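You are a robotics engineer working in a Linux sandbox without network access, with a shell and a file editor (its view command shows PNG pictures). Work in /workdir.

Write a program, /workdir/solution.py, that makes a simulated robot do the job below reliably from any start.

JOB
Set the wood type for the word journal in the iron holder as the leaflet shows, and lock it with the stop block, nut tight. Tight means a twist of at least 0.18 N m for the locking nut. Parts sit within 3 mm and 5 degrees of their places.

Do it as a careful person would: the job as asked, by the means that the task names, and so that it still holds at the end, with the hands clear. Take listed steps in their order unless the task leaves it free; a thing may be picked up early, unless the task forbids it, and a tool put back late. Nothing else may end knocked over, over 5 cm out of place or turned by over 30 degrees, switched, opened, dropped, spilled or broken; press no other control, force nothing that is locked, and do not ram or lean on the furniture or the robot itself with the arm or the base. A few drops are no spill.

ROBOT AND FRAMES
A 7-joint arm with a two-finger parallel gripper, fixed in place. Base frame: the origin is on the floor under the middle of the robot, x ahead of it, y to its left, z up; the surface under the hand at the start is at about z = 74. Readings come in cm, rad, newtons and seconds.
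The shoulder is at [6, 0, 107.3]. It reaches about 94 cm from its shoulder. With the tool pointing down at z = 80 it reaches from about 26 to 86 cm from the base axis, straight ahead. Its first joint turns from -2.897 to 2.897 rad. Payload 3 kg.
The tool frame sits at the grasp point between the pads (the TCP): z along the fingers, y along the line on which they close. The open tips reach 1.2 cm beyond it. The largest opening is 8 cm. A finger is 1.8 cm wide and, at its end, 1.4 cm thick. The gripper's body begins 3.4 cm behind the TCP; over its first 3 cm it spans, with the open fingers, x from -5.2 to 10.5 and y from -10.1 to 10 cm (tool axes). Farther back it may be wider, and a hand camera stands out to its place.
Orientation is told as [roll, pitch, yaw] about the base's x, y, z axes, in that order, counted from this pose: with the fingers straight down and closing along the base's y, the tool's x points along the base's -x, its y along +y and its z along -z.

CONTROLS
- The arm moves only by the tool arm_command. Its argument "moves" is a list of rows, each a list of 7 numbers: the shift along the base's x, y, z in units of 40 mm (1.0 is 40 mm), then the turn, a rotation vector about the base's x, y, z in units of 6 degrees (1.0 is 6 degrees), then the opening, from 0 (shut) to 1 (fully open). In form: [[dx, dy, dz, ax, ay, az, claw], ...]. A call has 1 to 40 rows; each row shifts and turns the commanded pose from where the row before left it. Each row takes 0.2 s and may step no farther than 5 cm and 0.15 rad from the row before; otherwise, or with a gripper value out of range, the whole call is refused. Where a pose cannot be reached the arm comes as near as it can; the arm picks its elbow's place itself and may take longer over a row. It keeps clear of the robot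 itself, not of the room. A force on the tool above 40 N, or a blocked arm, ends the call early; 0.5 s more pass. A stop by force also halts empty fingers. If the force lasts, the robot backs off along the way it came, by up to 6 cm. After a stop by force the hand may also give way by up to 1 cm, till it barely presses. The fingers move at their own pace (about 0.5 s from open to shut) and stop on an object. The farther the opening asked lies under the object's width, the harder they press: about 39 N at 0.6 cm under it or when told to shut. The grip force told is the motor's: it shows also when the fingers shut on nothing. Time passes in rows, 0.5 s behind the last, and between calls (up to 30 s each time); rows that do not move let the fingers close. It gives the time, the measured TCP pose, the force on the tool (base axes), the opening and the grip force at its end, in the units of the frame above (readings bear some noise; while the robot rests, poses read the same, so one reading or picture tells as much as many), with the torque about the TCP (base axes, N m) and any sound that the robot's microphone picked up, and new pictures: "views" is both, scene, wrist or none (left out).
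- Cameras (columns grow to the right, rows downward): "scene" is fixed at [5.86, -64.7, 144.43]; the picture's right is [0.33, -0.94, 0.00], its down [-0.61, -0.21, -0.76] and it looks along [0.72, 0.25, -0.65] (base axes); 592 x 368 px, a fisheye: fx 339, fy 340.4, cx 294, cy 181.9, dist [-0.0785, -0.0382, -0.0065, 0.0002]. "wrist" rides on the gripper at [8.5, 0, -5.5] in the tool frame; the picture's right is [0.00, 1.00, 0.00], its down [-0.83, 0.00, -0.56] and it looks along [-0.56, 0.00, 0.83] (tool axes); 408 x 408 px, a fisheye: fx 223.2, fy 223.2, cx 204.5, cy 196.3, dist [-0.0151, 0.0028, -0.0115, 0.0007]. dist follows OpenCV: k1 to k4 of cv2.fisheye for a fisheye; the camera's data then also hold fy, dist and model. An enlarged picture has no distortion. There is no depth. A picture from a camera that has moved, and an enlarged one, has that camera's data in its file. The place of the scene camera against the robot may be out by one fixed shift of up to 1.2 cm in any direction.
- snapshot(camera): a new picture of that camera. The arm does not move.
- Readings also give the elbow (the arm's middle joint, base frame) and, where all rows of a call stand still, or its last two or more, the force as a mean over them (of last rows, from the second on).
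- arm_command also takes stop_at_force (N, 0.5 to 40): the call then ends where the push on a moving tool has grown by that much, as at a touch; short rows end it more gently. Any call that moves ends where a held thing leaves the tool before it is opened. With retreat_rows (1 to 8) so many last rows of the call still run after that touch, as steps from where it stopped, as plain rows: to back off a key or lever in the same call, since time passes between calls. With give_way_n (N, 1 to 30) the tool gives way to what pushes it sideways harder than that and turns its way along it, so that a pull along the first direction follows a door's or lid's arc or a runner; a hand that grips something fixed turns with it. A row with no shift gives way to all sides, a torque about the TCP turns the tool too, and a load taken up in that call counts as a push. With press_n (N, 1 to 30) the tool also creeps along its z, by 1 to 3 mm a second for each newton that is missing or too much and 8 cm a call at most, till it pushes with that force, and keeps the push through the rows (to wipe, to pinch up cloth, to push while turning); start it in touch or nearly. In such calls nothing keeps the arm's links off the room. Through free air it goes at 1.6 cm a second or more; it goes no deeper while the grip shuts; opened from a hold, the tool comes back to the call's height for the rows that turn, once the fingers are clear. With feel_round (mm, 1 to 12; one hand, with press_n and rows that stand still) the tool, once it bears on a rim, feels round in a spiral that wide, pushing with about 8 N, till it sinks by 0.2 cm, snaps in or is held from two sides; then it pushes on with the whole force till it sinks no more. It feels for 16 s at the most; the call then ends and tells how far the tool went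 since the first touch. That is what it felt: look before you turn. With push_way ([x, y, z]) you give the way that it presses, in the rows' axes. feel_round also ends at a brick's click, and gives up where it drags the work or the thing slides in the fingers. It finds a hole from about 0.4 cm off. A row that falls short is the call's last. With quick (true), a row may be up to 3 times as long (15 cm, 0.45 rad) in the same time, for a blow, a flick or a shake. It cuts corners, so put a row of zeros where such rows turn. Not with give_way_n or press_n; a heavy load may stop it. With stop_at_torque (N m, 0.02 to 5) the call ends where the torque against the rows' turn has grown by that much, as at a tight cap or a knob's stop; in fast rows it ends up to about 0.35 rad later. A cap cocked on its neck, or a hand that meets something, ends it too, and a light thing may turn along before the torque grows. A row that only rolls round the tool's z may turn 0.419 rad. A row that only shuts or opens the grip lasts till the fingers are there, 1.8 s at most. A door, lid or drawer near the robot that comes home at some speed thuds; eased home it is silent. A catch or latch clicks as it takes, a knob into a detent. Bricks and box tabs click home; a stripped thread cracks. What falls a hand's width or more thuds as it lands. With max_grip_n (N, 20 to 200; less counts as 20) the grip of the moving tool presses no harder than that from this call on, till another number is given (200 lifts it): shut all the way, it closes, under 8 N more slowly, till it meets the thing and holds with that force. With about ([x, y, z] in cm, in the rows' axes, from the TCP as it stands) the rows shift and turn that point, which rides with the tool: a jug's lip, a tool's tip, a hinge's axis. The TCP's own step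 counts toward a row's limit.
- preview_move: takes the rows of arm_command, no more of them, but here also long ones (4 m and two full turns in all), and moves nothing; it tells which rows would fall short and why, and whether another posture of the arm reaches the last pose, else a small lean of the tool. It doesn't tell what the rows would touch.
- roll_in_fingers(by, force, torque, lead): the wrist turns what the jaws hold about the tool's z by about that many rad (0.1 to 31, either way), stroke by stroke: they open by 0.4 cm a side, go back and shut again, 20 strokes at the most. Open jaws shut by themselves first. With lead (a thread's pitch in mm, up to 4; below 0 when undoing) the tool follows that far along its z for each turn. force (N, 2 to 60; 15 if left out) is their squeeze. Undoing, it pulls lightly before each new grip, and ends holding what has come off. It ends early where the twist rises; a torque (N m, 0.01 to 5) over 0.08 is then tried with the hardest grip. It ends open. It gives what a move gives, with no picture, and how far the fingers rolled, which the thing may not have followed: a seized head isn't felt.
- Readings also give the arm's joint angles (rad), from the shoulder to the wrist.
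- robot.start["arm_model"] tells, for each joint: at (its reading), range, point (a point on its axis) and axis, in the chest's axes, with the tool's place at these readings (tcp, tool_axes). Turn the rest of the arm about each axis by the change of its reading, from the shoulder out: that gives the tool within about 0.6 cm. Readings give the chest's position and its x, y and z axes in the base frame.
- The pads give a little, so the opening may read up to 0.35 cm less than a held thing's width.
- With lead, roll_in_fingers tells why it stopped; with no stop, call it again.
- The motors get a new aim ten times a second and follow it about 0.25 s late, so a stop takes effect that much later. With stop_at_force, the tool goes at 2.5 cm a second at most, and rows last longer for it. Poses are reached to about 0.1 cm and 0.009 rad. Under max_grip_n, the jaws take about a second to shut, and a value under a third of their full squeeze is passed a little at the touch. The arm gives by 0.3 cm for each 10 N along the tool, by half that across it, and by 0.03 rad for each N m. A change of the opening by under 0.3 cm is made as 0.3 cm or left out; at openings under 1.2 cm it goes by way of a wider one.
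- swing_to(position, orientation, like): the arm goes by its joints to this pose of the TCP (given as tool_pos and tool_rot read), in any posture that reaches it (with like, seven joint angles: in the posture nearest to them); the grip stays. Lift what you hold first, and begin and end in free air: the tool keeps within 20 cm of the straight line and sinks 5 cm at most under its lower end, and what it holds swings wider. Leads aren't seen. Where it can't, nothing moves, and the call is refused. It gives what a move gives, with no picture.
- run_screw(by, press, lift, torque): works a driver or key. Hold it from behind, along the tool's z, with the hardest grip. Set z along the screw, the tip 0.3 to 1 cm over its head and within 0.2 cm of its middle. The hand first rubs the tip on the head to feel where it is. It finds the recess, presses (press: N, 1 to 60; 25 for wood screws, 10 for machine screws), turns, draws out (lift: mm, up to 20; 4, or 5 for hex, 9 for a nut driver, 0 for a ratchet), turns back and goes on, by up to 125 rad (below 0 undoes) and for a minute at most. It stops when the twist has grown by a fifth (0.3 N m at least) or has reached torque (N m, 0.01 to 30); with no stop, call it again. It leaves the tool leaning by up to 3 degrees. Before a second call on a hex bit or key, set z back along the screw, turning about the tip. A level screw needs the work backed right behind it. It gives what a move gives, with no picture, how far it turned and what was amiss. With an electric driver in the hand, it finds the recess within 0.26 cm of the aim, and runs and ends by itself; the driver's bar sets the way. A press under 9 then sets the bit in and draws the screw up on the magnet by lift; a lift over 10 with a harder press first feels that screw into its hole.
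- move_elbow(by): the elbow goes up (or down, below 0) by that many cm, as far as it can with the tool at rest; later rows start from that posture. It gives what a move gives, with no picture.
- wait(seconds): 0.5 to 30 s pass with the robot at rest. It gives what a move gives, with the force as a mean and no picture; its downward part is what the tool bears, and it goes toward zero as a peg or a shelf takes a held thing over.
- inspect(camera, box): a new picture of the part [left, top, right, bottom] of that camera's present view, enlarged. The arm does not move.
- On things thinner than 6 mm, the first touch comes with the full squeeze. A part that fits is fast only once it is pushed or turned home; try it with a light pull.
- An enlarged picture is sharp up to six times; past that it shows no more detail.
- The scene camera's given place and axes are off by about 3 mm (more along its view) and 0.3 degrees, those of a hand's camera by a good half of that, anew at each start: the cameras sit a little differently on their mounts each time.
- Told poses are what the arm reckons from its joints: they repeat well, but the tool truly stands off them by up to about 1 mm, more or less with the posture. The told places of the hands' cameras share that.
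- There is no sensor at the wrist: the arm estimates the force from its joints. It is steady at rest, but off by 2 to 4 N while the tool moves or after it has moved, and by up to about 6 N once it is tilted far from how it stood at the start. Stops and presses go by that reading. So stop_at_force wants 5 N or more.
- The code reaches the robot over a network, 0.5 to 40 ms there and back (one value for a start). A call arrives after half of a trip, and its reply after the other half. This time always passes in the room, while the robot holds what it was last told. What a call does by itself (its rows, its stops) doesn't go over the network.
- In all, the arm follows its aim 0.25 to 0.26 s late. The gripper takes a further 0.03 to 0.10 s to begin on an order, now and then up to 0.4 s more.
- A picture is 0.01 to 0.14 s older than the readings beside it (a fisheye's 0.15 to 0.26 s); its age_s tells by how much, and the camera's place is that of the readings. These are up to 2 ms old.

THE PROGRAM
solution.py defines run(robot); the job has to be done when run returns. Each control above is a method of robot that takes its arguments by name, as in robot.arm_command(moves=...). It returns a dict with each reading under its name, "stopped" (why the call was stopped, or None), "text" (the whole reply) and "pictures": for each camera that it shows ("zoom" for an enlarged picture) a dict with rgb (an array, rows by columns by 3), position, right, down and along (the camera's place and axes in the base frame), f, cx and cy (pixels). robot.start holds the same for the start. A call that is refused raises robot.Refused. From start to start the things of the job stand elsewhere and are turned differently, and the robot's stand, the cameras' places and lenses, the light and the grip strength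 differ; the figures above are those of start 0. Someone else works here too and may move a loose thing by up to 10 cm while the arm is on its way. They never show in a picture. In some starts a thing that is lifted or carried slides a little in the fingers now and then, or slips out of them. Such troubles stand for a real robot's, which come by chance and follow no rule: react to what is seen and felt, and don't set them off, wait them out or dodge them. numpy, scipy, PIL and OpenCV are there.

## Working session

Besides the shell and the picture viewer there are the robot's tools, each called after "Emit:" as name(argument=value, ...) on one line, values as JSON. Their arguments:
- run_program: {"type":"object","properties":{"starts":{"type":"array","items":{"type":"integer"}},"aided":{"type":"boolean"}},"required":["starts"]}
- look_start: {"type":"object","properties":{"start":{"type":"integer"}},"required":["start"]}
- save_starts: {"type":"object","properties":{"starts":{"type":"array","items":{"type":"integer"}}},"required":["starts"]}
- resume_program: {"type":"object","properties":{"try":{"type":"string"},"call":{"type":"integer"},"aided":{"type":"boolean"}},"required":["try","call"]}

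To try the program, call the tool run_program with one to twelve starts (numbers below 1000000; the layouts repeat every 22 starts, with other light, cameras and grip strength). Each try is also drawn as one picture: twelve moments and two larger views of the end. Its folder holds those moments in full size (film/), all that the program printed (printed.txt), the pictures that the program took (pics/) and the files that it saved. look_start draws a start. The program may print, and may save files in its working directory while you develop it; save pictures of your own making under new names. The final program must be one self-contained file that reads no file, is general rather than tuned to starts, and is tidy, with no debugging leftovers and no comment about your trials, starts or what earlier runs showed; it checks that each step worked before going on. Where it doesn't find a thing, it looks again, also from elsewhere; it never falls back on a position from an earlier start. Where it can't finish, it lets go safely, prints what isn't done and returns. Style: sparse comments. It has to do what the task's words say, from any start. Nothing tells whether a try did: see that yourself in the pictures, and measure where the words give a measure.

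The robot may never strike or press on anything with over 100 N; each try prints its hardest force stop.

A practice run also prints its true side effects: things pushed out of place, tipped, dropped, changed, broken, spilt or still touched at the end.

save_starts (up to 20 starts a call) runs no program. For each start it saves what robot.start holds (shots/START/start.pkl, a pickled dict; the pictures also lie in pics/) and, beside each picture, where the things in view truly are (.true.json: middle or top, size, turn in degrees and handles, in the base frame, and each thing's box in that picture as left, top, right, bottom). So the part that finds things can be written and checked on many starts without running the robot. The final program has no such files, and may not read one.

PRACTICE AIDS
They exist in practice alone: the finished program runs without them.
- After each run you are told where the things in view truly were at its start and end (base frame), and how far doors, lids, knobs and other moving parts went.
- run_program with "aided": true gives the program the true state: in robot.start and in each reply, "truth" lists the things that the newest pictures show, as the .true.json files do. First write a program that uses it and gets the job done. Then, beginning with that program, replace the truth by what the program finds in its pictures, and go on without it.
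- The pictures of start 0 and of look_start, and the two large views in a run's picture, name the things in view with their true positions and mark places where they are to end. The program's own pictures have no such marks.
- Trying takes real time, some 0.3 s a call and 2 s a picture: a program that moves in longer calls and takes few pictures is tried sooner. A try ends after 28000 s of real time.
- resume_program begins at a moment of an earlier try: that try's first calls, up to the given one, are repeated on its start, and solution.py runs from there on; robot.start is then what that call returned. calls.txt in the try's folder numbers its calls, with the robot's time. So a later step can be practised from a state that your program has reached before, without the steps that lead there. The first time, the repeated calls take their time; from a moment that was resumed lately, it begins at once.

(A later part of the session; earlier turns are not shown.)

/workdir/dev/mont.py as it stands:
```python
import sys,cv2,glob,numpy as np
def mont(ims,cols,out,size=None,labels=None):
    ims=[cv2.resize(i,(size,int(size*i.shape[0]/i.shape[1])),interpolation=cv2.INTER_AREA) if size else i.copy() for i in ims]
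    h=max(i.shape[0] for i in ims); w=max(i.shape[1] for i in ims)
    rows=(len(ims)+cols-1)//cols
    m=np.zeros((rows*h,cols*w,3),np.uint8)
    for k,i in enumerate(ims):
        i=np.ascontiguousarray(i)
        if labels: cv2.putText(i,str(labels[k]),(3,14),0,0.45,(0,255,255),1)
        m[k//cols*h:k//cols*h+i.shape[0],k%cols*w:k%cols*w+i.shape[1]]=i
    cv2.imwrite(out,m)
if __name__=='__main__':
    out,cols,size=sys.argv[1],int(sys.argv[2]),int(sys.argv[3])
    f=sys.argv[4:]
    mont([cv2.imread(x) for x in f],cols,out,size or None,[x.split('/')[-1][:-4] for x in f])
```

Emit:
run_program(starts=[10,2], aided=true)

```text
start 10: the program ran to its end; ended at 719 s after 438 calls; force stops 0; side effects: none; picture: runs/012_start10/film.png
truly, at the start (base frame, cm): letter j block middle [61.3, -29.0, 76.1], turned 17.0 degrees; letter o block middle [58.8, 19.3, 76.1], turned 176.0 degrees; letter u block middle [73.6, -33.5, 76.1], turned 67.0 degrees; letter r block middle [74.5, 30.0, 76.1], turned -101.0 degrees; letter n block middle [72.8, -3.9, 76.1], turned -31.0 degrees; letter a block middle [62.8, 33.4, 75.2], turned -92.0 degrees; letter l block middle [78.7, 14.3, 75.2], turned 99.0 degrees; flower block middle [51.9, -28.1, 75.9], turned 46.0 degrees; stop block middle [78.0, -22.7, 75.6], turned 27.0 degrees; locking nut middle [71.6, 10.5, 75.6], turned -51.0 degrees; letter t block middle [63.5, 18.5, 76.1], turned -90.0 degrees; yellow t-shirt middle [59.3, 50.0, 77.2], its own corners (two of the hem, then the upper outer ends) [[51.4, 49.5, 74.1], [58.6, 50.4, 74.1], [64.2, 40.1, 74.1], [53.8, 57.6, 74.1]], the middle of its top edge [67.7, 47.7, 74.5], 20% lying open
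truly, at the end (base frame, cm): letter j block middle [62.5, -11.8, 77.3], turned -90.0 degrees; letter o block middle [62.5, -9.9, 77.3], turned -90.0 degrees; letter u block middle [62.5, -7.5, 77.3], turned -90.0 degrees; letter r block middle [62.5, -5.1, 77.3], turned -90.0 degrees; letter n block middle [62.5, -2.8, 77.3], turned -90.0 degrees; letter a block middle [62.5, -0.1, 77.3], turned -90.0 degrees; letter l block middle [62.5, 2.1, 77.3], turned -90.0 degrees; flower block middle [62.5, 4.5, 77.3], turned 90.0 degrees; stop block middle [56.0, -25.5, 75.9], turned -90.0 degrees; locking nut middle [62.5, 7.8, 78.8], turned -104.0 degrees; iron type holder middle [62.5, -1.5, 77.0], turned -90.0 degrees; letter t block middle [63.5, 18.5, 76.1], turned -90.0 degrees; blue project board middle [64.5, -1.5, 74.4], turned -90.0 degrees; type leaflet middle [91.5, -1.5, 87.3], turned -90.0 degrees; letter e block middle [63.5, -21.5, 76.1], turned -90.0 degrees; yellow t-shirt middle [59.3, 50.0, 77.2], its own corners (two of the hem, then the upper outer ends) [[51.4, 49.5, 74.1], [58.6, 50.4, 74.1], [64.2, 40.1, 74.1], [53.8, 57.6, 74.1]], the middle of its top edge [67.7, 47.7, 74.5], 20% lying open
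 [-0.04, 0.0, 0.94] [0.02, -5.8, 0.0]
538.2 holder 0.43 [0.0, 0.0, 0.0] [0.0, 0.0, 0.0]
542.0 over [0.0, -0.02, -0.03] [0.41, 0.15, -0.21] [-0.9, -0.6, 0.9]
   stopped: stopped in row 13: the force on the tool changed by as much as was asked; the commanded pose now lies on the row's line, as far along as the tool got [0.3, -0.7, 1.3]
545.1 nut down False [0.02, -0.04, 0.77] [0.3, -0.7, 1.3]
607.8 rolled [0.08, -0.03, 0.63] t: 607.8
tool_pos: [62.43, 7.92, 80.25]
tool_rot: [0.059, -0.068, -2.283]
force: [-0.3, -1.1, 0.6]
mean force: [-0.23, -0.68, 0.55]
moment: [0.12, -0.11, -0.06]
gripper_width: 3.87
grip_force: 0.1
joint angles: [0.867, 0.67, -0.686, 2.094, 0.579, 0.606, 2.073]
elbow: [25.89, 15.4, 128.1]
chest position: [-0.01, -0.01, 107.29]
chest axes: [[1.0, 0.0, 0.0], [0.0, 1.0, 0.0], [0.0, 0.0, 1.0]]
fingers rolled: 19.548
strokes: 7
667.8 rolled [0.06, -0.03, 0.5] t: 667.8
tool_pos: [62.43, 7.94, 80.12]
tool_rot: [0.038, -0.077, -2.121]
force: [0.5, -0.9, 2.1]
mean force: [0.5, -0.8, 2.13]
moment: [0.15, 0.02, -0.01]
gripper_width: 3.78
grip_force: 0.1
joint angles: [0.717, 0.609, -0.541, 2.103, 0.414, 0.569, 2.016]
elbow: [26.79, 12.51, 129.1]
chest position: [-0.01, -0.01, 107.29]
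chest axes: [[1.0, 0.0, 0.0], [0.0, 1.0, 0.0], [0.0, 0.0, 1.0]]
fingers rolled: 15.533
strokes: 6
   stopped: the twist at the wrist rose to the torque asked for [0.1, 0.2, 1.8]
691.6 rolled [0.07, -0.04, 0.45] t: 691.6
tool_pos: [62.42, 7.93, 80.07]
tool_rot: [-0.064, -0.045, -0.709]
force: [0.1, 0.2, 1.8]
mean force: [0.03, 0.15, 1.86]
moment: [0.17, -0.07, 0.07]
gripper_width: 3.74
grip_force: 0.0
joint angles: [0.408, 0.538, -0.248, 2.119, 0.098, 0.524, 0.819]
elbow: [27.89, 7.31, 130.38]
chest position: [-0.01, -0.01, 107.29]
chest axes: [[1.0, 0.0, 0.0], [0.0, 1.0, 0.0], [0.0, 0.0, 1.0]]
fingers rolled: 2.583
strokes: 3
stopped: the twist at the wrist rose to the torque asked for
   stopped: the twist at the wrist rose to the torque asked for [-0.6, 0.3, 0.7]
715.5 rolled [0.06, -0.04, 0.59] t: 715.5
tool_pos: [62.42, 7.94, 80.21]
tool_rot: [0.0, 0.077, 1.515]
force: [-0.6, 0.3, 0.7]
mean force: [-0.55, 0.01, 0.83]
moment: [0.06, -0.14, -0.09]
gripper_width: 3.87
grip_force: 0.1
joint angles: [-0.054, 0.529, 0.192, 2.112, -0.333, 0.548, -1.112]
elbow: [28.99, 0.3, 130.51]
chest position: [-0.01, -0.01, 107.29]
chest axes: [[1.0, 0.0, 0.0], [0.0, 1.0, 0.0], [0.0, 0.0, 1.0]]
fingers rolled: 1.1
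strokes: 3
stopped: the twist at the wrist rose to the torque asked for

start 2: the program ran to its end; ended at 585 s after 457 calls; force stops 2, the hardest at 43 N; side effects: none; picture: runs/012_start2/film.png
truly, at the start (base frame, cm): letter j block middle [66.1, -22.8, 76.1], turned -172.0 degrees; letter o block middle [65.3, 28.0, 76.1], turned -54.0 degrees; letter u block middle [68.6, -28.1, 76.1], turned 94.0 degrees; letter r block middle [81.3, 30.7, 75.2], turned 73.0 degrees; letter n block middle [74.1, -5.1, 76.1], turned 69.0 degrees; letter a block middle [64.7, 34.4, 76.1], turned -98.0 degrees; letter l block middle [70.8, 14.6, 76.1], turned -58.0 degrees; flower block middle [58.3, -28.8, 76.1], turned -2.0 degrees; stop block middle [77.9, 7.6, 75.5], turned 93.0 degrees; locking nut middle [75.3, 1.4, 75.6], turned -91.0 degrees; iron type holder middle [62.5, 3.5, 77.0], turned -90.0 degrees; blue project board middle [64.5, 3.5, 74.4], turned -90.0 degrees; letter e block middle [63.5, -16.5, 76.1], turned -90.0 degrees; letter t block middle [63.5, 23.5, 76.1], turned -90.0 degrees; type leaflet middle [90.9, 1.7, 87.3], turned -90.0 degrees
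truly, at the end (base frame, cm): letter j block middle [62.4, -6.1, 77.3], turned -87.0 degrees; letter o block middle [62.3, -4.2, 77.3], turned -87.0 degrees; letter u block middle [62.1, -1.8, 77.3], turned -87.0 degrees; letter r block middle [62.0, 0.5, 77.3], turned -87.0 degrees; letter n block middle [61.9, 2.9, 77.3], turned -87.0 degrees; letter a block middle [61.8, 5.5, 77.3], turned -87.0 degrees; letter l block middle [61.7, 7.8, 77.3], turned -87.0 degrees; flower block middle [61.5, 10.3, 77.3], turned 93.0 degrees; stop block middle [61.4, 13.6, 79.0], turned -50.0 degrees; locking nut middle [70.7, 19.5, 75.6], turned 10.0 degrees; iron type holder middle [61.8, 4.2, 77.0], turned -87.0 degrees; letter t block middle [63.5, 23.5, 76.1], turned -90.0 degrees; blue project board middle [64.5, 3.5, 74.4], turned -90.0 degrees; type leaflet middle [90.9, 1.7, 87.3], turned -90.0 degrees; letter e block middle [63.5, -16.5, 76.1], turned -90.0 degrees; yellow t-shirt middle [59.3, 55.0, 77.2], its own corners (two of the hem, then the upper outer ends) [[51.4, 54.5, 74.1], [58.6, 55.4, 74.1], [64.2, 45.1, 74.1], [53.8, 62.6, 74.1]], the middle of its top edge [67.7, 52.7, 74.5], 20% lying open
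nded pose now lies on the row's line, as far along as the tool got [0.5, -0.6, 1.0]
553.5 nut down False [-0.23, 0.16, 1.93] [0.5, -0.6, 1.0]
   stopped: the grip shut on nothing [0.1, -0.3, 1.3]
575.3 rolled [-0.01, 0.13, 1.89] t: 575.3
tool_pos: [62.63, 12.77, 81.6]
tool_rot: [0.052, -0.07, 0.866]
force: [0.1, -0.3, 1.3]
mean force: [0.12, -0.28, 1.26]
moment: [0.01, 0.07, 0.09]
gripper_width: 0.0
grip_force: 0.1
joint angles: [0.003, 0.51, 0.201, 2.115, -0.024, 0.504, -0.668]
elbow: [28.51, 1.7, 130.97]
chest position: [-0.01, 0.01, 107.3]
chest axes: [[1.0, 0.0, 0.0], [0.0, 1.0, 0.0], [0.0, 0.0, 1.0]]
stops so far: 2, the hardest at 43 N
fingers rolled: 3.84
strokes: 2
stopped: the grip shut on nothing
   stopped: the jaws are shut, and hold nothing [0.0, -0.3, 1.2]
577.4 rolled [-0.01, 0.13, 1.89] t: 577.4
tool_pos: [62.63, 12.77, 81.6]
tool_rot: [0.052, -0.07, 0.866]
force: [0.0, -0.3, 1.2]
mean force: [0.08, -0.27, 1.26]
moment: [0.01, 0.07, 0.08]
gripper_width: 0.0
grip_force: 0.0
joint angles: [0.003, 0.51, 0.201, 2.115, -0.024, 0.504, -0.668]
elbow: [28.51, 1.7, 130.97]
chest position: [-0.01, 0.01, 107.3]
chest axes: [[1.0, 0.0, 0.0], [0.0, 1.0, 0.0], [0.0, 0.0, 1.0]]
stops so far: 2, the hardest at 43 N
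fingers rolled: 0.0
strokes: 0
stopped: the jaws are shut, and hold nothing
   stopped: the jaws are shut, and hold nothing [0.1, -0.2, 1.2]
579.4 rolled [-0.01, 0.13, 1.89] t: 579.4
tool_pos: [62.63, 12.77, 81.6]
tool_rot: [0.052, -0.07, 0.866]
force: [0.1, -0.2, 1.2]
mean force: [0.05, -0.26, 1.25]
moment: [0.0, 0.09, 0.07]
gripper_width: 0.0
grip_force: 0.0
joint angles: [0.003, 0.51, 0.201, 2.115, -0.024, 0.504, -0.668]
elbow: [28.51, 1.7, 130.97]
chest position: [-0.01, 0.01, 107.3]
chest axes: [[1.0, 0.0, 0.0], [0.0, 1.0, 0.0], [0.0, 0.0, 1.0]]
stops so far: 2, the hardest at 43 N
fingers rolled: 0.0
strokes: 0
stopped: the jaws are shut, and hold nothing
   stopped: the jaws are shut, and hold nothing [0.0, -0.2, 1.2]
581.4 rolled [-0.01, 0.13, 1.89] t: 581.4
tool_pos: [62.63, 12.77, 81.6]
tool_rot: [0.052, -0.07, 0.866]
force: [0.0, -0.2, 1.2]
mean force: [0.05, -0.22, 1.27]
moment: [0.01, 0.07, 0.08]
gripper_width: 0.0
grip_force: 0.0
joint angles: [0.003, 0.51, 0.201, 2.115, -0.024, 0.504, -0.668]
elbow: [28.51, 1.7, 130.97]
chest position: [-0.01, 0.01, 107.3]
chest axes: [[1.0, 0.0, 0.0], [0.0, 1.0, 0.0], [0.0, 0.0, 1.0]]
stops so far: 2, the hardest at 43 N
fingers rolled: 0.0
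strokes: 0
stopped: the jaws are shut, and hold nothing
```

```bash
cd /workdir; grep -v "^tool_\|^force\|^mean\|^moment\|^grip\|^joint\|^elbow\|^chest" runs/012_start10/printed.txt | cut -c1-170 | head -150
```

```text
 17.4 calib 0.69 [62.39, -1.39, 74.9] [-0.14, -0.29, -0.27]
   preview: 'every row is in reach'
 20.6 located J 0.88 [-0.06, 0.12, -0.05] 0.0 0
 20.6 square 0.33 4.97
 26.4 hover 0.94 [-0.07, -0.01, 0.04]
 34.5 gripped 3.33 3.38 28.8 [0.6, -1.3, -0.4]
 40.8 in hand 0.66 [-0.43, -0.06, 1.28] [-0.36, 0.0, 1.28] [0.05, 0.9, -0.02]
 40.8 holder 0.54 [0.04, -0.02, 0.0] [0.0, 0.0, 0.03]
 44.0 over [-0.0, -0.01, 0.01] [-0.13, 0.17, 0.17] [-0.7, -0.7, -1.2]
 46.9 down True [-0.31, 0.01, 0.12] [-1.7, 1.0, 2.6]
 48.6 slid [-0.03, -0.03, 0.14] [-1.2, 3.4, 4.8]
 52.6 seated 0.6 [-0.04, -0.08, 0.16] [-1.44, -0.26, -1.23]
 55.0 located O 0.85 [-0.07, 0.06, -0.05] 0.0 0
 55.0 square 0.15 4.97
 58.4 hover 0.94 [-0.14, 0.06, 0.06]
 63.2 gripped 3.33 3.37 28.7 [-2.8, 0.5, 0.7]
   stopped: stopped in row 6: the held thing left the tool; the commanded pose is now the measured one [-1.2, 1.1, 1.4]
O: the arm stopped on its way (stopped in row 6: the held thing left the tool; the commanded pose is now the measured one)
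 70.4 located O 0.81 [-0.1, 0.03, -0.05] 0.0 0
 70.4 square 1.0 4.07
 72.5 hover 0.93 [-0.07, -0.03, 0.05]
 77.9 gripped 3.33 3.4 29.0 [-2.7, -2.0, 1.1]
 83.1 in hand 0.87 [-0.06, 0.09, 1.23] [-0.03, 0.0, 1.26] [0.03, -0.36, 0.01]
 83.1 holder 0.53 [-0.03, 0.03, 0.0] [0.0, 0.0, -0.13]
 88.2 over [0.1, -0.02, 0.04] [0.36, -0.03, 0.4] [-0.4, -1.1, 0.7]
 91.3 down True [-0.34, -0.04, 0.13] [1.1, -2.8, 5.1]
 93.2 slid [-0.03, 0.0, 0.13] [-0.7, 1.5, 4.7]
 97.2 seated 0.89 [0.08, -0.01, 0.3] [0.1, -0.21, 0.22]
 99.4 located U 0.83 [-0.08, 0.12, -0.05] 0.0 0
 99.4 square 0.26 4.97
106.6 hover 0.93 [0.04, 0.03, 0.02]
113.8 gripped 3.33 3.39 28.9 [-1.1, -1.2, -0.2]
123.3 in hand 0.75 [0.08, 0.08, 1.23] [0.03, 0.0, 1.23] [0.02, -0.17, 0.01]
123.3 holder 0.58 [0.01, -0.01, 0.0] [0.0, 0.0, -0.03]
128.4 over [-0.0, -0.07, 0.06] [-0.06, 0.27, 0.25] [-2.1, -0.7, -0.9]
131.5 down True [-0.33, 0.05, 0.13] [-1.2, 1.4, 3.0]
133.4 slid [0.02, 0.02, 0.13] [-1.4, 3.2, 4.1]
137.0 seated 0.89 [0.14, 0.02, 0.31] [-0.61, -0.82, 0.54]
140.0 located R 0.71 [-0.12, 0.09, -0.05] 0.0 0
140.0 square 0.01 4.97
143.4 hover 0.8 [-0.07, -0.05, 0.03]
148.8 gripped 3.33 3.39 28.9 [-0.6, -1.9, 0.8]
153.4 in hand 0.8 [0.0, 0.08, 1.26] [-0.0, 0.0, 1.31] [0.04, -0.98, -0.01]
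153.4 holder 0.44 [0.0, 0.0, 0.0] [0.0, 0.0, 0.0]
154.8 over [0.0, -0.01, 0.03] [-0.11, -0.44, -0.05] [-1.3, 0.0, 1.4]
157.9 down True [-0.33, 0.03, 0.18] [-3.5, -0.2, 2.4]
159.9 slid [-0.03, 0.04, 0.22] [-1.9, 3.5, 5.6]
163.7 seated 0.69 [0.14, 0.0, 0.36] [-0.83, -0.35, 1.23]
165.3 located N 0.78 [-0.13, 0.07, -0.05] 0.0 0
165.3 square 0.16 4.97
168.7 hover 0.93 [0.09, 0.01, 0.04]
176.8 gripped 3.33 3.39 28.6 [0.7, 0.5, 0.4]
181.8 in hand 0.8 [0.04, 0.09, 1.26] [-0.05, 0.0, 1.25] [-0.05, -0.11, 0.09]
181.8 holder 0.58 [-0.01, 0.03, 0.0] [0.0, 0.0, -0.02]
183.2 over [-0.01, 0.0, 0.01] [0.12, -0.01, 0.18] [0.7, -0.4, 0.3]
186.1 down True [-0.27, 0.02, 0.1] [-1.8, -1.6, 0.4]
187.8 slid [-0.06, 0.01, 0.1] [-3.3, 0.0, 2.5]
191.4 seated 0.84 [0.14, -0.03, 0.38] [-0.7, -0.65, 0.02]
194.4 located A 0.79 [-0.2, -0.0, -0.05] 0.0 0
194.4 square 0.0 4.97
197.4 hover 0.83 [0.01, 0.0, 0.0]
201.8 gripped 3.33 3.38 29.1 [-0.4, 1.1, 0.5]
206.5 in hand 0.87 [0.02, 0.08, 1.3] [0.03, 0.0, 1.29] [0.04, 0.12, -0.02]
206.5 holder 0.54 [-0.0, -0.01, -0.0] [0.0, 0.0, -0.02]
211.5 over [0.06, -0.02, -0.03] [-0.29, -0.1, -0.34] [-1.3, -1.3, 1.6]
214.4 down True [-0.41, 0.01, 0.17] [0.7, -0.4, 1.5]
216.6 slid [-0.02, 0.0, 0.13] [-1.7, 2.1, 4.1]
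220.1 seated 0.78 [0.06, -0.01, 0.28] [1.24, -0.13, -0.17]
222.6 located L 0.8 [-0.12, 0.07, -0.05] 0.0 0
222.6 shift 0.32 [-0.42, 1.87] 3.47 [0.4, 0.06, -0.91]
229.4 hover 0.85 [-0.09, 0.05, 0.0]
235.7 gripped 1.82 1.88 29.0 [0.6, -0.1, -0.5]
247.9 put [-0.05, 0.0, 0.13] [-0.6, -1.2, -0.1] None
253.3 located L 0.85 [-0.1, 0.06, -0.05] 0.0 0
253.3 square 0.0 4.97
258.1 hover 0.9 [-0.05, -0.03, 0.03]
262.3 gripped 3.33 3.38 28.8 [-2.4, -1.5, 0.2]
266.2 in hand 0.87 [-0.01, 0.08, 1.25] [0.01, 0.0, 1.29] [0.02, 0.05, 0.02]
266.2 holder 0.5 [-0.0, -0.01, -0.0] [0.0, 0.0, -0.04]
271.3 over [0.11, -0.02, -0.02] [0.07, -0.19, -0.16] [0.4, -0.1, 2.6]
274.2 down True [-0.34, 0.02, 0.15] [-1.2, -2.2, 3.8]
276.1 slid [-0.04, -0.02, 0.15] [-1.7, 0.8, 2.3]
280.0 seated 0.81 [0.12, -0.02, 0.31] [1.03, 0.27, -0.64]
282.5 located flower 0.92 [-0.11, 0.05, 0.04] 21.92 22
282.5 square 0.29 4.97
284.8 hover 0.89 [-0.06, -0.08, -0.03]
290.7 gripped 3.33 3.38 29.0 [0.2, 1.6, 0.6]
295.6 in hand 0.87 [-0.06, 0.07, 1.25] [-0.01, 0.0, 1.29] [-0.05, 0.91, 0.04]
295.6 holder 0.5 [-0.0, -0.01, 0.0] [0.0, 0.0, 0.01]
299.7 over [-0.01, -0.02, -0.03] [0.33, -0.12, -0.01] [-0.4, -1.3, -0.5]
   stopped: stopped in row 12: the force on the tool changed by as much as was asked; the commanded pose now lies on the row's line, as far along as the tool got [-2.3, 0
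302.7 down False [-0.33, -0.01, 0.16] [-2.3, 0.0, 0.2]
304.6 slid [0.05, 0.02, 0.15] [-0.7, 3.2, 1.8]
308.2 seated 0.79 [0.18, -0.03, 0.21] [0.19, -0.23, 0.18]
310.5 located stop 0.9 [-0.01, 0.14, -0.63] 6.95 14
310.5 shift 0.55 [-0.56, 2.42] 4.97 [0.34, 0.22, -0.91]
317.2 hover 0.86 [0.03, 0.04, 0.44]
322.4 gripped 3.39 3.38 29.2 [-0.2, 1.1, -0.7]
330.9 put [0.04, -0.04, 0.2] [-2.5, 1.8, 3.4] None
337.1 located stop 0.86 [-0.07, 0.03, 0.0] 0.0 0
337.1 shift 0.0 [0.0, 1.51] 5.17 [0.0, 0.0, -1.0]
343.1 hover 0.92 [0.07, 0.02, -0.16]
351.2 gripped 3.58 3.57 29.4 [0.4, -0.6, -0.4]
358.7 put [0.01, -0.05, 0.03] [1.2, 1.3, 0.4] None
363.7 located stop 0.84 [-0.07, 0.11, 0.0] 0.0 0
363.7 shift 0.0 [0.0, 1.51] 4.97 [0.0, 0.0, -1.0]
370.0 hover 0.94 [0.01, 0.02, -0.13]
374.4 gripped 3.39 3.38 28.6 [0.2, -1.6, 0.6]
   stopped: stopped in row 8: the force on the tool changed by as much as was asked; the commanded pose now lies on the row's line, as far along as the tool got [-1.7, 1.
381.5 put [0.05, 0.04, 0.26] [-1.7, 1.3, -0.5] stopped in row 8: the force on the tool changed by as much as was asked; the commanded pose now lies on the row's line, as 
386.5 located stop 0.86 [-0.14, 0.11, 0.0] 0.0 0
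386.5 shift 0.0 [0.0, 1.51] 5.17 [0.0, 0.0, -1.0]
392.9 hover 0.91 [0.0, 0.02, -0.14]
397.6 gripped 3.55 3.59 29.5 [-1.0, 1.6, 1.5]
408.8 put [-0.02, 0.08, 0.08] [-0.9, -1.0, -1.1] None
413.8 located stop 0.84 [-0.1, 0.07, 0.0] 0.0 0
413.8 shift 0.0 [0.0, 1.51] 4.97 [0.0, 0.0, -1.0]
420.0 hover 0.94 [0.03, 0.0, -0.12]
428.1 gripped 3.39 3.38 29.0 [-0.8, -0.3, -1.2]
   stopped: stopped in row 10: the force on the tool changed by as much as was asked; the commanded pose now lies on the row's line, as far along as the tool got [-2.0, 1
435.7 put [-0.05, -0.02, 0.07] [-2.0, 1.3, 1.2] stopped in row 10: the force on the tool changed by as much as was asked; the commanded pose now lies on the row's line, a
440.6 located stop 0.85 [-0.07, 0.08, 0.0] 0.0 0
440.6 shift 0.0 [0.0, 1.51] 5.17 [0.0, 0.0, -1.0]
446.7 hover 0.91 [0.06, 0.02, -0.1]
454.9 gripped 3.55 3.59 29.0 [-0.6, -0.5, 0.3]
466.2 put [-0.01, -0.03, 0.02] [0.5, -0.1, 0.1] None
470.9 located stop 0.87 [-0.06, 0.06, 0.0] 0.0 0
470.9 shift 0.0 [0.0, 1.51] 4.97 [0.0, 0.0, -1.0]
476.8 hover 0.95 [0.04, -0.01, -0.11]
483.1 gripped 3.39 3.38 28.9 [-0.9, -0.7, 2.5]
494.4 put [0.01, 0.05, 0.02] [-0.5, -1.3, 0.4] None
499.4 located stop 0.88 [-0.11, 0.04, 0.0] 0.0 0
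499.4 shift 0.0 [0.0, 1.51] 4.97 [0.0, -0.0, -1.0]
508.1 hover 0.94 [0.05, 0.01, -0.11]
512.3 gripped 3.39 3.38 28.7 [0.6, -0.6, 2.7]
   stopped: stopped in row 5: the held thing left the tool; the commanded pose is now the measured one [-0.5, -0.3, -0.4]
stop: the arm stopped on its way (stopped in row 5: the held thing left the tool; the commanded pose is now the measured one)
520.8 located nut 0.84 [-0.07, -0.01, 0.16] 11.82 0
520.8 square 0.18 4.13
528.4 hover 0.77 [0.03, 0.03, -0.05]
533.6 gripped 2.46 2.54 28.6 [0.2, 1.0, 0.9]
538.2 in hand 0.72 [0.02, 0.07, 0.93] [-0.04, 0.0, 0.94] [0.02, -5.8, 0.0]
538.2 holder 0.43 [0.0, 0.0, 0.0] [0.0, 0.0, 0.0]
542.0 over [0.0, -0.02, -0.03] [0.41, 0.15, -0.21] [-0.9, -0.6, 0.9]
   stopped: stopped in row 13: the force on the tool changed by as much as was asked; the commanded pose now lies on the row's line, as far along as the tool got [0.3, -0
545.1 nut down False [0.02, -0.04, 0.77] [0.3, -0.7, 1.3]
607.8 rolled [0.08, -0.03, 0.63] t: 607.8
fingers rolled: 19.548
strokes: 7
667.8 rolled [0.06, -0.03, 0.5] t: 667.8
```

```bash
cd /workdir; grep -v "^tool_\|^force\|^mean\|^moment\|^grip\|^joint\|^elbow\|^chest" runs/012_start2/printed.txt | grep -v "square\| over \|hover" | cut -c1-150 | head -150
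```

```text
 16.6 calib 0.68 [62.44, 3.47, 74.9] [-0.09, -0.07, -0.02]
   preview: 'every row is in reach'
 19.9 located J 0.82 [-0.01, 0.01, -0.05] 0.0 0
 30.2 gripped 3.32 3.38 33.9 [1.8, 0.1, 1.0]
 35.6 in hand 0.84 [0.42, 0.04, 1.3] [0.38, 0.0, 1.27] [-0.06, 1.37, 0.06]
 35.6 holder 0.67 [-0.0, 0.03, 0.0] [0.0, 0.0, -0.06]
 42.8 down True [-0.37, 0.01, 0.14] [-0.7, -0.9, 2.6]
 44.7 slid [0.01, -0.01, 0.14] [0.4, 2.5, 3.0]
 48.2 seated 0.74 [0.04, -0.04, 0.23] [-0.42, -0.36, -0.83]
 51.1 located O 0.84 [-0.06, -0.09, -0.05] 0.0 0
 60.3 gripped 3.31 3.39 34.0 [0.6, -1.2, -0.2]
 64.8 in hand 0.89 [0.09, 0.07, 1.27] [0.03, 0.0, 1.29] [-0.01, -0.62, 0.04]
 64.8 holder 0.66 [0.01, -0.05, 0.0] [0.0, 0.0, 0.08]
 72.8 down True [-0.32, 0.01, 0.14] [0.2, -3.0, 1.9]
 74.7 slid [-0.06, 0.0, 0.14] [1.2, 0.1, 3.8]
 78.3 seated 0.82 [0.05, 0.04, 0.32] [0.63, -0.14, -0.05]
 80.4 located U 0.85 [-0.06, -0.01, -0.05] 0.0 0
 92.2 gripped 3.31 3.38 34.4 [0.2, -0.7, 0.0]
100.7 in hand 0.8 [0.14, 0.03, 1.31] [0.04, 0.0, 1.27] [0.0, -0.34, 0.03]
100.7 holder 0.67 [-0.01, 0.03, 0.0] [0.0, 0.0, 0.02]
108.7 down True [-0.35, 0.04, 0.14] [0.5, -1.4, 0.6]
110.6 slid [0.08, 0.01, 0.12] [1.1, 1.3, 2.4]
114.2 seated 0.85 [0.21, -0.04, 0.33] [0.02, -0.64, 0.11]
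117.1 located R 0.62 [-0.01, -0.15, -0.05] 0.0 0
117.1 shift 0.17 [-0.28, 1.81] 3.78 [0.26, -0.08, -0.96]
132.9 gripped 2.13 2.21 33.6 [-0.5, -1.0, 0.5]
140.9 put [0.02, -0.03, 0.02] [1.1, -1.6, 2.1] None
146.1 located R 0.69 [-0.03, -0.02, -0.05] 0.0 0
159.0 gripped 3.31 3.38 34.4 [0.6, -0.3, 0.8]
167.3 in hand 0.78 [0.03, 0.03, 1.23] [-0.06, 0.0, 1.35] [0.05, -0.93, -0.02]
167.3 holder 0.55 [0.0, -0.03, 0.0] [0.0, 0.0, 0.49]
174.4 down True [-0.28, -0.01, 0.15] [1.2, -0.9, 1.7]
176.2 slid [-0.16, 0.0, 0.16] [0.5, 1.0, 5.3]
179.9 seated 0.65 [0.04, -0.01, 0.45] [-0.28, -0.8, 0.27]
181.6 located N 0.8 [-0.07, -0.07, -0.05] 0.0 0
181.6 shift 0.0 [0.0, 1.61] 4.14 [-0.0, -0.0, -1.0]
193.1 gripped 2.49 2.55 33.7 [1.5, -0.6, 0.6]
200.6 put [-0.03, -0.05, 0.01] [1.0, -0.7, -0.1] None
205.6 located N 0.78 [-0.05, 0.01, -0.05] 0.0 0
215.0 gripped 3.31 3.38 34.2 [0.1, 0.0, 0.3]
223.5 in hand 0.82 [0.12, 0.06, 1.26] [0.01, 0.0, 1.26] [0.09, -0.43, -0.0]
223.5 holder 0.59 [0.01, 0.0, -0.0] [0.0, 0.0, -0.31]
229.7 down True [-0.28, 0.03, 0.13] [1.7, -0.3, 1.6]
231.4 slid [-0.02, -0.06, 0.12] [1.0, 1.5, 3.2]
235.0 seated 0.77 [0.14, -0.01, 0.37] [0.18, -0.79, -0.11]
237.8 located A 0.82 [-0.05, -0.08, -0.05] 0.0 0
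245.4 gripped 3.31 3.38 34.6 [0.7, 0.0, 0.9]
249.7 in hand 0.86 [0.01, 0.05, 1.27] [0.02, 0.0, 1.28] [0.09, 0.05, -0.05]
249.7 holder 0.56 [0.0, 0.04, 0.0] [0.0, 0.0, -0.07]
   stopped: stopped in row 12: the force on the tool changed by as much as was asked; the commanded pose now lies on the row's line, as far along as t
257.9 down False [-0.35, 0.02, 0.15] [1.6, 0.2, 1.6]
259.8 slid [-0.01, 0.02, 0.17] [-2.7, 1.7, 2.6]
263.8 seated 0.66 [0.12, -0.0, 0.24] [0.61, -0.14, -0.11]
265.9 located L 0.84 [-0.07, -0.06, -0.05] 0.0 0
277.0 gripped 3.31 3.38 34.1 [-0.9, 0.5, -0.1]
281.1 in hand 0.87 [0.09, 0.06, 1.3] [0.05, 0.0, 1.28] [-0.02, -0.25, 0.06]
281.1 holder 0.56 [-0.0, -0.0, 0.0] [0.0, 0.0, 0.01]
   stopped: stopped in row 7: the force on the tool changed by as much as was asked; the commanded pose now lies on the row's line, as far along as th
288.2 down False [-0.38, 0.03, 0.95] [0.5, -1.9, 0.8]
291.5 slid [0.11, 0.02, 0.14] [-1.0, 2.0, 4.5]
295.1 seated 0.69 [0.15, -0.01, 0.18] [0.84, 0.97, -0.61]
297.8 located flower 0.9 [-0.05, -0.03, -0.05] 0.0 0
305.4 gripped 3.31 3.38 34.3 [0.9, 0.2, 0.5]
311.3 in hand 0.89 [0.06, 0.05, 1.48] [-0.01, 0.0, 1.29] [0.0, 0.28, 0.03]
311.3 holder 0.57 [0.0, 0.01, 0.0] [0.0, 0.0, -0.06]
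319.3 down True [-0.24, 0.02, 0.19] [0.7, -1.5, 3.8]
321.0 slid [-0.14, -0.02, 0.15] [1.3, 2.1, 4.5]
324.8 seated 0.75 [0.0, -0.03, 0.37] [0.59, -0.96, -0.31]
327.1 located stop 0.92 [-0.1, -0.07, -0.28] 18.23 18
327.1 shift 0.52 [-0.56, 2.11] 5.17 [0.27, 0.04, -0.96]
339.6 gripped 3.58 3.57 34.8 [0.8, -2.0, 2.0]
352.2 put [-0.03, -0.03, 0.03] [0.0, -0.1, 0.7] None
358.0 located stop 0.83 [0.04, -0.12, 0.0] 0.0 0
358.0 shift 0.0 [0.0, 1.51] 4.97 [-0.0, 0.0, -1.0]
371.6 gripped 3.38 3.4 34.0 [1.0, -0.4, -0.9]
378.7 put [0.04, 0.02, -0.0] [1.2, -0.5, 0.3] None
383.7 located stop 0.84 [-0.06, -0.06, 0.0] 0.0 0
383.7 shift 0.0 [0.0, 1.51] 4.97 [-0.0, 0.0, -1.0]
393.5 gripped 3.38 3.39 33.9 [2.1, -0.1, -0.3]
   stopped: stopped in row 10: the force on the tool changed by as much as was asked; the commanded pose now lies on the row's line, as far along as t
400.1 put [0.01, -0.03, 0.03] [0.5, -0.8, 0.5] stopped in row 10: the force on the tool changed by as much as was asked; the commanded pose now lies o
405.1 located stop 0.8 [-0.12, -0.1, 0.0] 0.0 0
405.1 shift 0.0 [0.0, 1.51] 5.17 [0.0, 0.0, -1.0]
416.1 gripped 3.55 3.59 33.4 [1.0, -2.6, 1.0]
423.4 put [0.01, -0.05, 0.04] [1.4, 0.6, 0.3] None
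428.2 located stop 0.78 [-0.01, -0.08, 0.0] 0.0 0
428.2 shift 0.0 [0.0, 1.51] 4.97 [0.0, 0.0, -1.0]
438.5 gripped 3.38 3.37 33.8 [0.2, -1.2, 2.1]
445.8 put [0.01, 0.04, -0.03] [0.7, -1.3, 0.6] None
450.8 located stop 0.82 [-0.08, -0.11, 0.0] 0.0 0
450.8 shift 0.0 [0.0, 1.51] 5.17 [-0.0, -0.0, -1.0]
463.2 gripped 3.55 3.59 34.4 [0.7, -2.0, 1.3]
   stopped: stopped in row 10: the force on the tool changed by as much as was asked; the commanded pose now lies on the row's line, as far along as t
474.5 put [-0.05, -0.06, -0.0] [0.1, -0.1, 1.1] stopped in row 10: the force on the tool changed by as much as was asked; the commanded pose now lies 
479.5 located stop 0.77 [-0.01, -0.01, 0.0] 0.0 0
479.5 shift 0.0 [0.0, 1.51] 4.97 [0.0, 0.0, -1.0]
489.5 gripped 3.38 3.38 33.8 [1.0, -1.0, 1.2]
   stopped: stopped in row 23: the held thing left the tool; the commanded pose is now the measured one [1.5, -0.6, -0.8]
stop: the arm stopped on its way (stopped in row 23: the held thing left the tool; the commanded pose is now the measured one)
500.1 located stop 0.9 [-0.11, 0.06, -0.12] 9.3 0
506.8 gripped 3.37 3.38 33.5 [-0.9, -0.2, -0.6]
510.8 in hand 0.92 [-0.07, 0.05, 1.54] [-0.05, 0.0, 1.42] [-0.02, -0.02, 0.02]
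510.8 holder 0.52 [0.0, 0.0, 0.0] [0.0, 0.0, 0.01]
   stopped: stopped in row 13: the force on the tool changed by as much as was asked; the commanded pose now lies on the row's line, as far along as t
515.1 down False [0.01, 0.02, 2.33] [0.6, -1.5, 1.5]
518.4 seated 0.29 [-0.16, 0.17, 0.08] [-0.79, 0.02, -2.51]
520.1 located nut 0.75 [-0.08, -0.04, 0.05] 0.0 0
529.7 gripped 2.35 2.54 33.9 [0.8, -1.6, -0.1]
   stopped: stopped in row 6: the held thing left the tool; the commanded pose is now the measured one [0.9, -1.1, 1.2]
nut: the arm stopped on its way (stopped in row 6: the held thing left the tool; the commanded pose is now the measured one)
535.0 located nut 0.82 [0.02, -0.03, 0.07] 7.17 0
541.3 gripped 2.35 2.54 34.2 [-0.3, -0.5, 0.7]
546.8 in hand 0.74 [0.1, 0.04, 1.01] [0.02, 0.0, 0.98] [0.04, 4.91, -0.0]
546.8 holder 0.16 [0.0, 0.0, 0.0] [0.0, 0.0, 0.0]
   stopped: stopped in row 2: the force on the tool passed its limit at 43 N (the readings are from after the stop); the commanded pose is now the mea
   stopped: stopped in row 2: the force on the tool passed its limit at 40 N (the readings are from after the stop); the commanded pose is now the mea
   stopped: stopped in row 6: the force on the tool changed by as much as was asked; the commanded pose now lies on the row's line, as far along as th
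553.5 nut down False [-0.23, 0.16, 1.93] [0.5, -0.6, 1.0]
   stopped: the grip shut on nothing [0.1, -0.3, 1.3]
575.3 rolled [-0.01, 0.13, 1.89] t: 575.3
stops so far: 2, the hardest at 43 N
fingers rolled: 3.84
strokes: 2
stopped: the grip shut on nothing
   stopped: the jaws are shut, and hold nothing [0.0, -0.3, 1.2]
577.4 rolled [-0.01, 0.13, 1.89] t: 577.4
stops so far: 2, the hardest at 43 N
fingers rolled: 0.0
strokes: 0
stopped: the jaws are shut, and hold nothing
   stopped: the jaws are shut, and hold nothing [0.1, -0.2, 1.2]
579.4 rolled [-0.01, 0.13, 1.89] t: 579.4
stops so far: 2, the hardest at 43 N
fingers rolled: 0.0
strokes: 0
stopped: the jaws are shut, and hold nothing
   stopped: the jaws are shut, and hold nothing [0.0, -0.2, 1.2]
581.4 rolled [-0.01, 0.13, 1.89] t: 581.4
stops so far: 2, the hardest at 43 N
fingers rolled: 0.0
strokes: 0
stopped: the jaws are shut, and hold nothing
```

```bash
cd /workdir; cat > dev/pics.py <<'EOF'
import sys,pickle
sys.path.insert(0,'/workdir/dev')
from mont import mont
# pics.py run t0 t1 [cols size]
run,t0,t1=sys.argv[1],float(sys.argv[2]),float(sys.argv[3])
cols,size=(int(sys.argv[4]),int(sys.argv[5])) if len(sys.argv)>4 else (5,300)
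L=[(i,z) for i,z in enumerate(pickle.load(open(f'/workdir/runs/{run}/log.pkl','rb'))) if t0<=float(z['tag'])<=t1]
mont([z['rgb'][...,::-1] for i,z in L][:40],cols,'/tmp/a.png',size,[f"{i} t{z['tag']}" for i,z in L])
EOF
python3 - <<'EOF'
import pickle,sys
sys.path.insert(0,'/workdir/dev')
from mont import mont
A=pickle.load(open('/workdir/runs/012_start10/log.pkl','rb')); B=pickle.load(open('/workdir/runs/012_start2/log.pkl','rb'))
S=[z for z in A if 'dist' not in z and (float(z['tag'])>=520 or 295<float(z['tag'])<309)][:12]+[z for z in B if 'dist' not in z and 510<=float(z['tag'])<=547]
mont([z['rgb'][...,::-1] for z in S],5,'/tmp/a.png',360,[z['tag'] for z in S])
EOF
```

```text
(no output)
```

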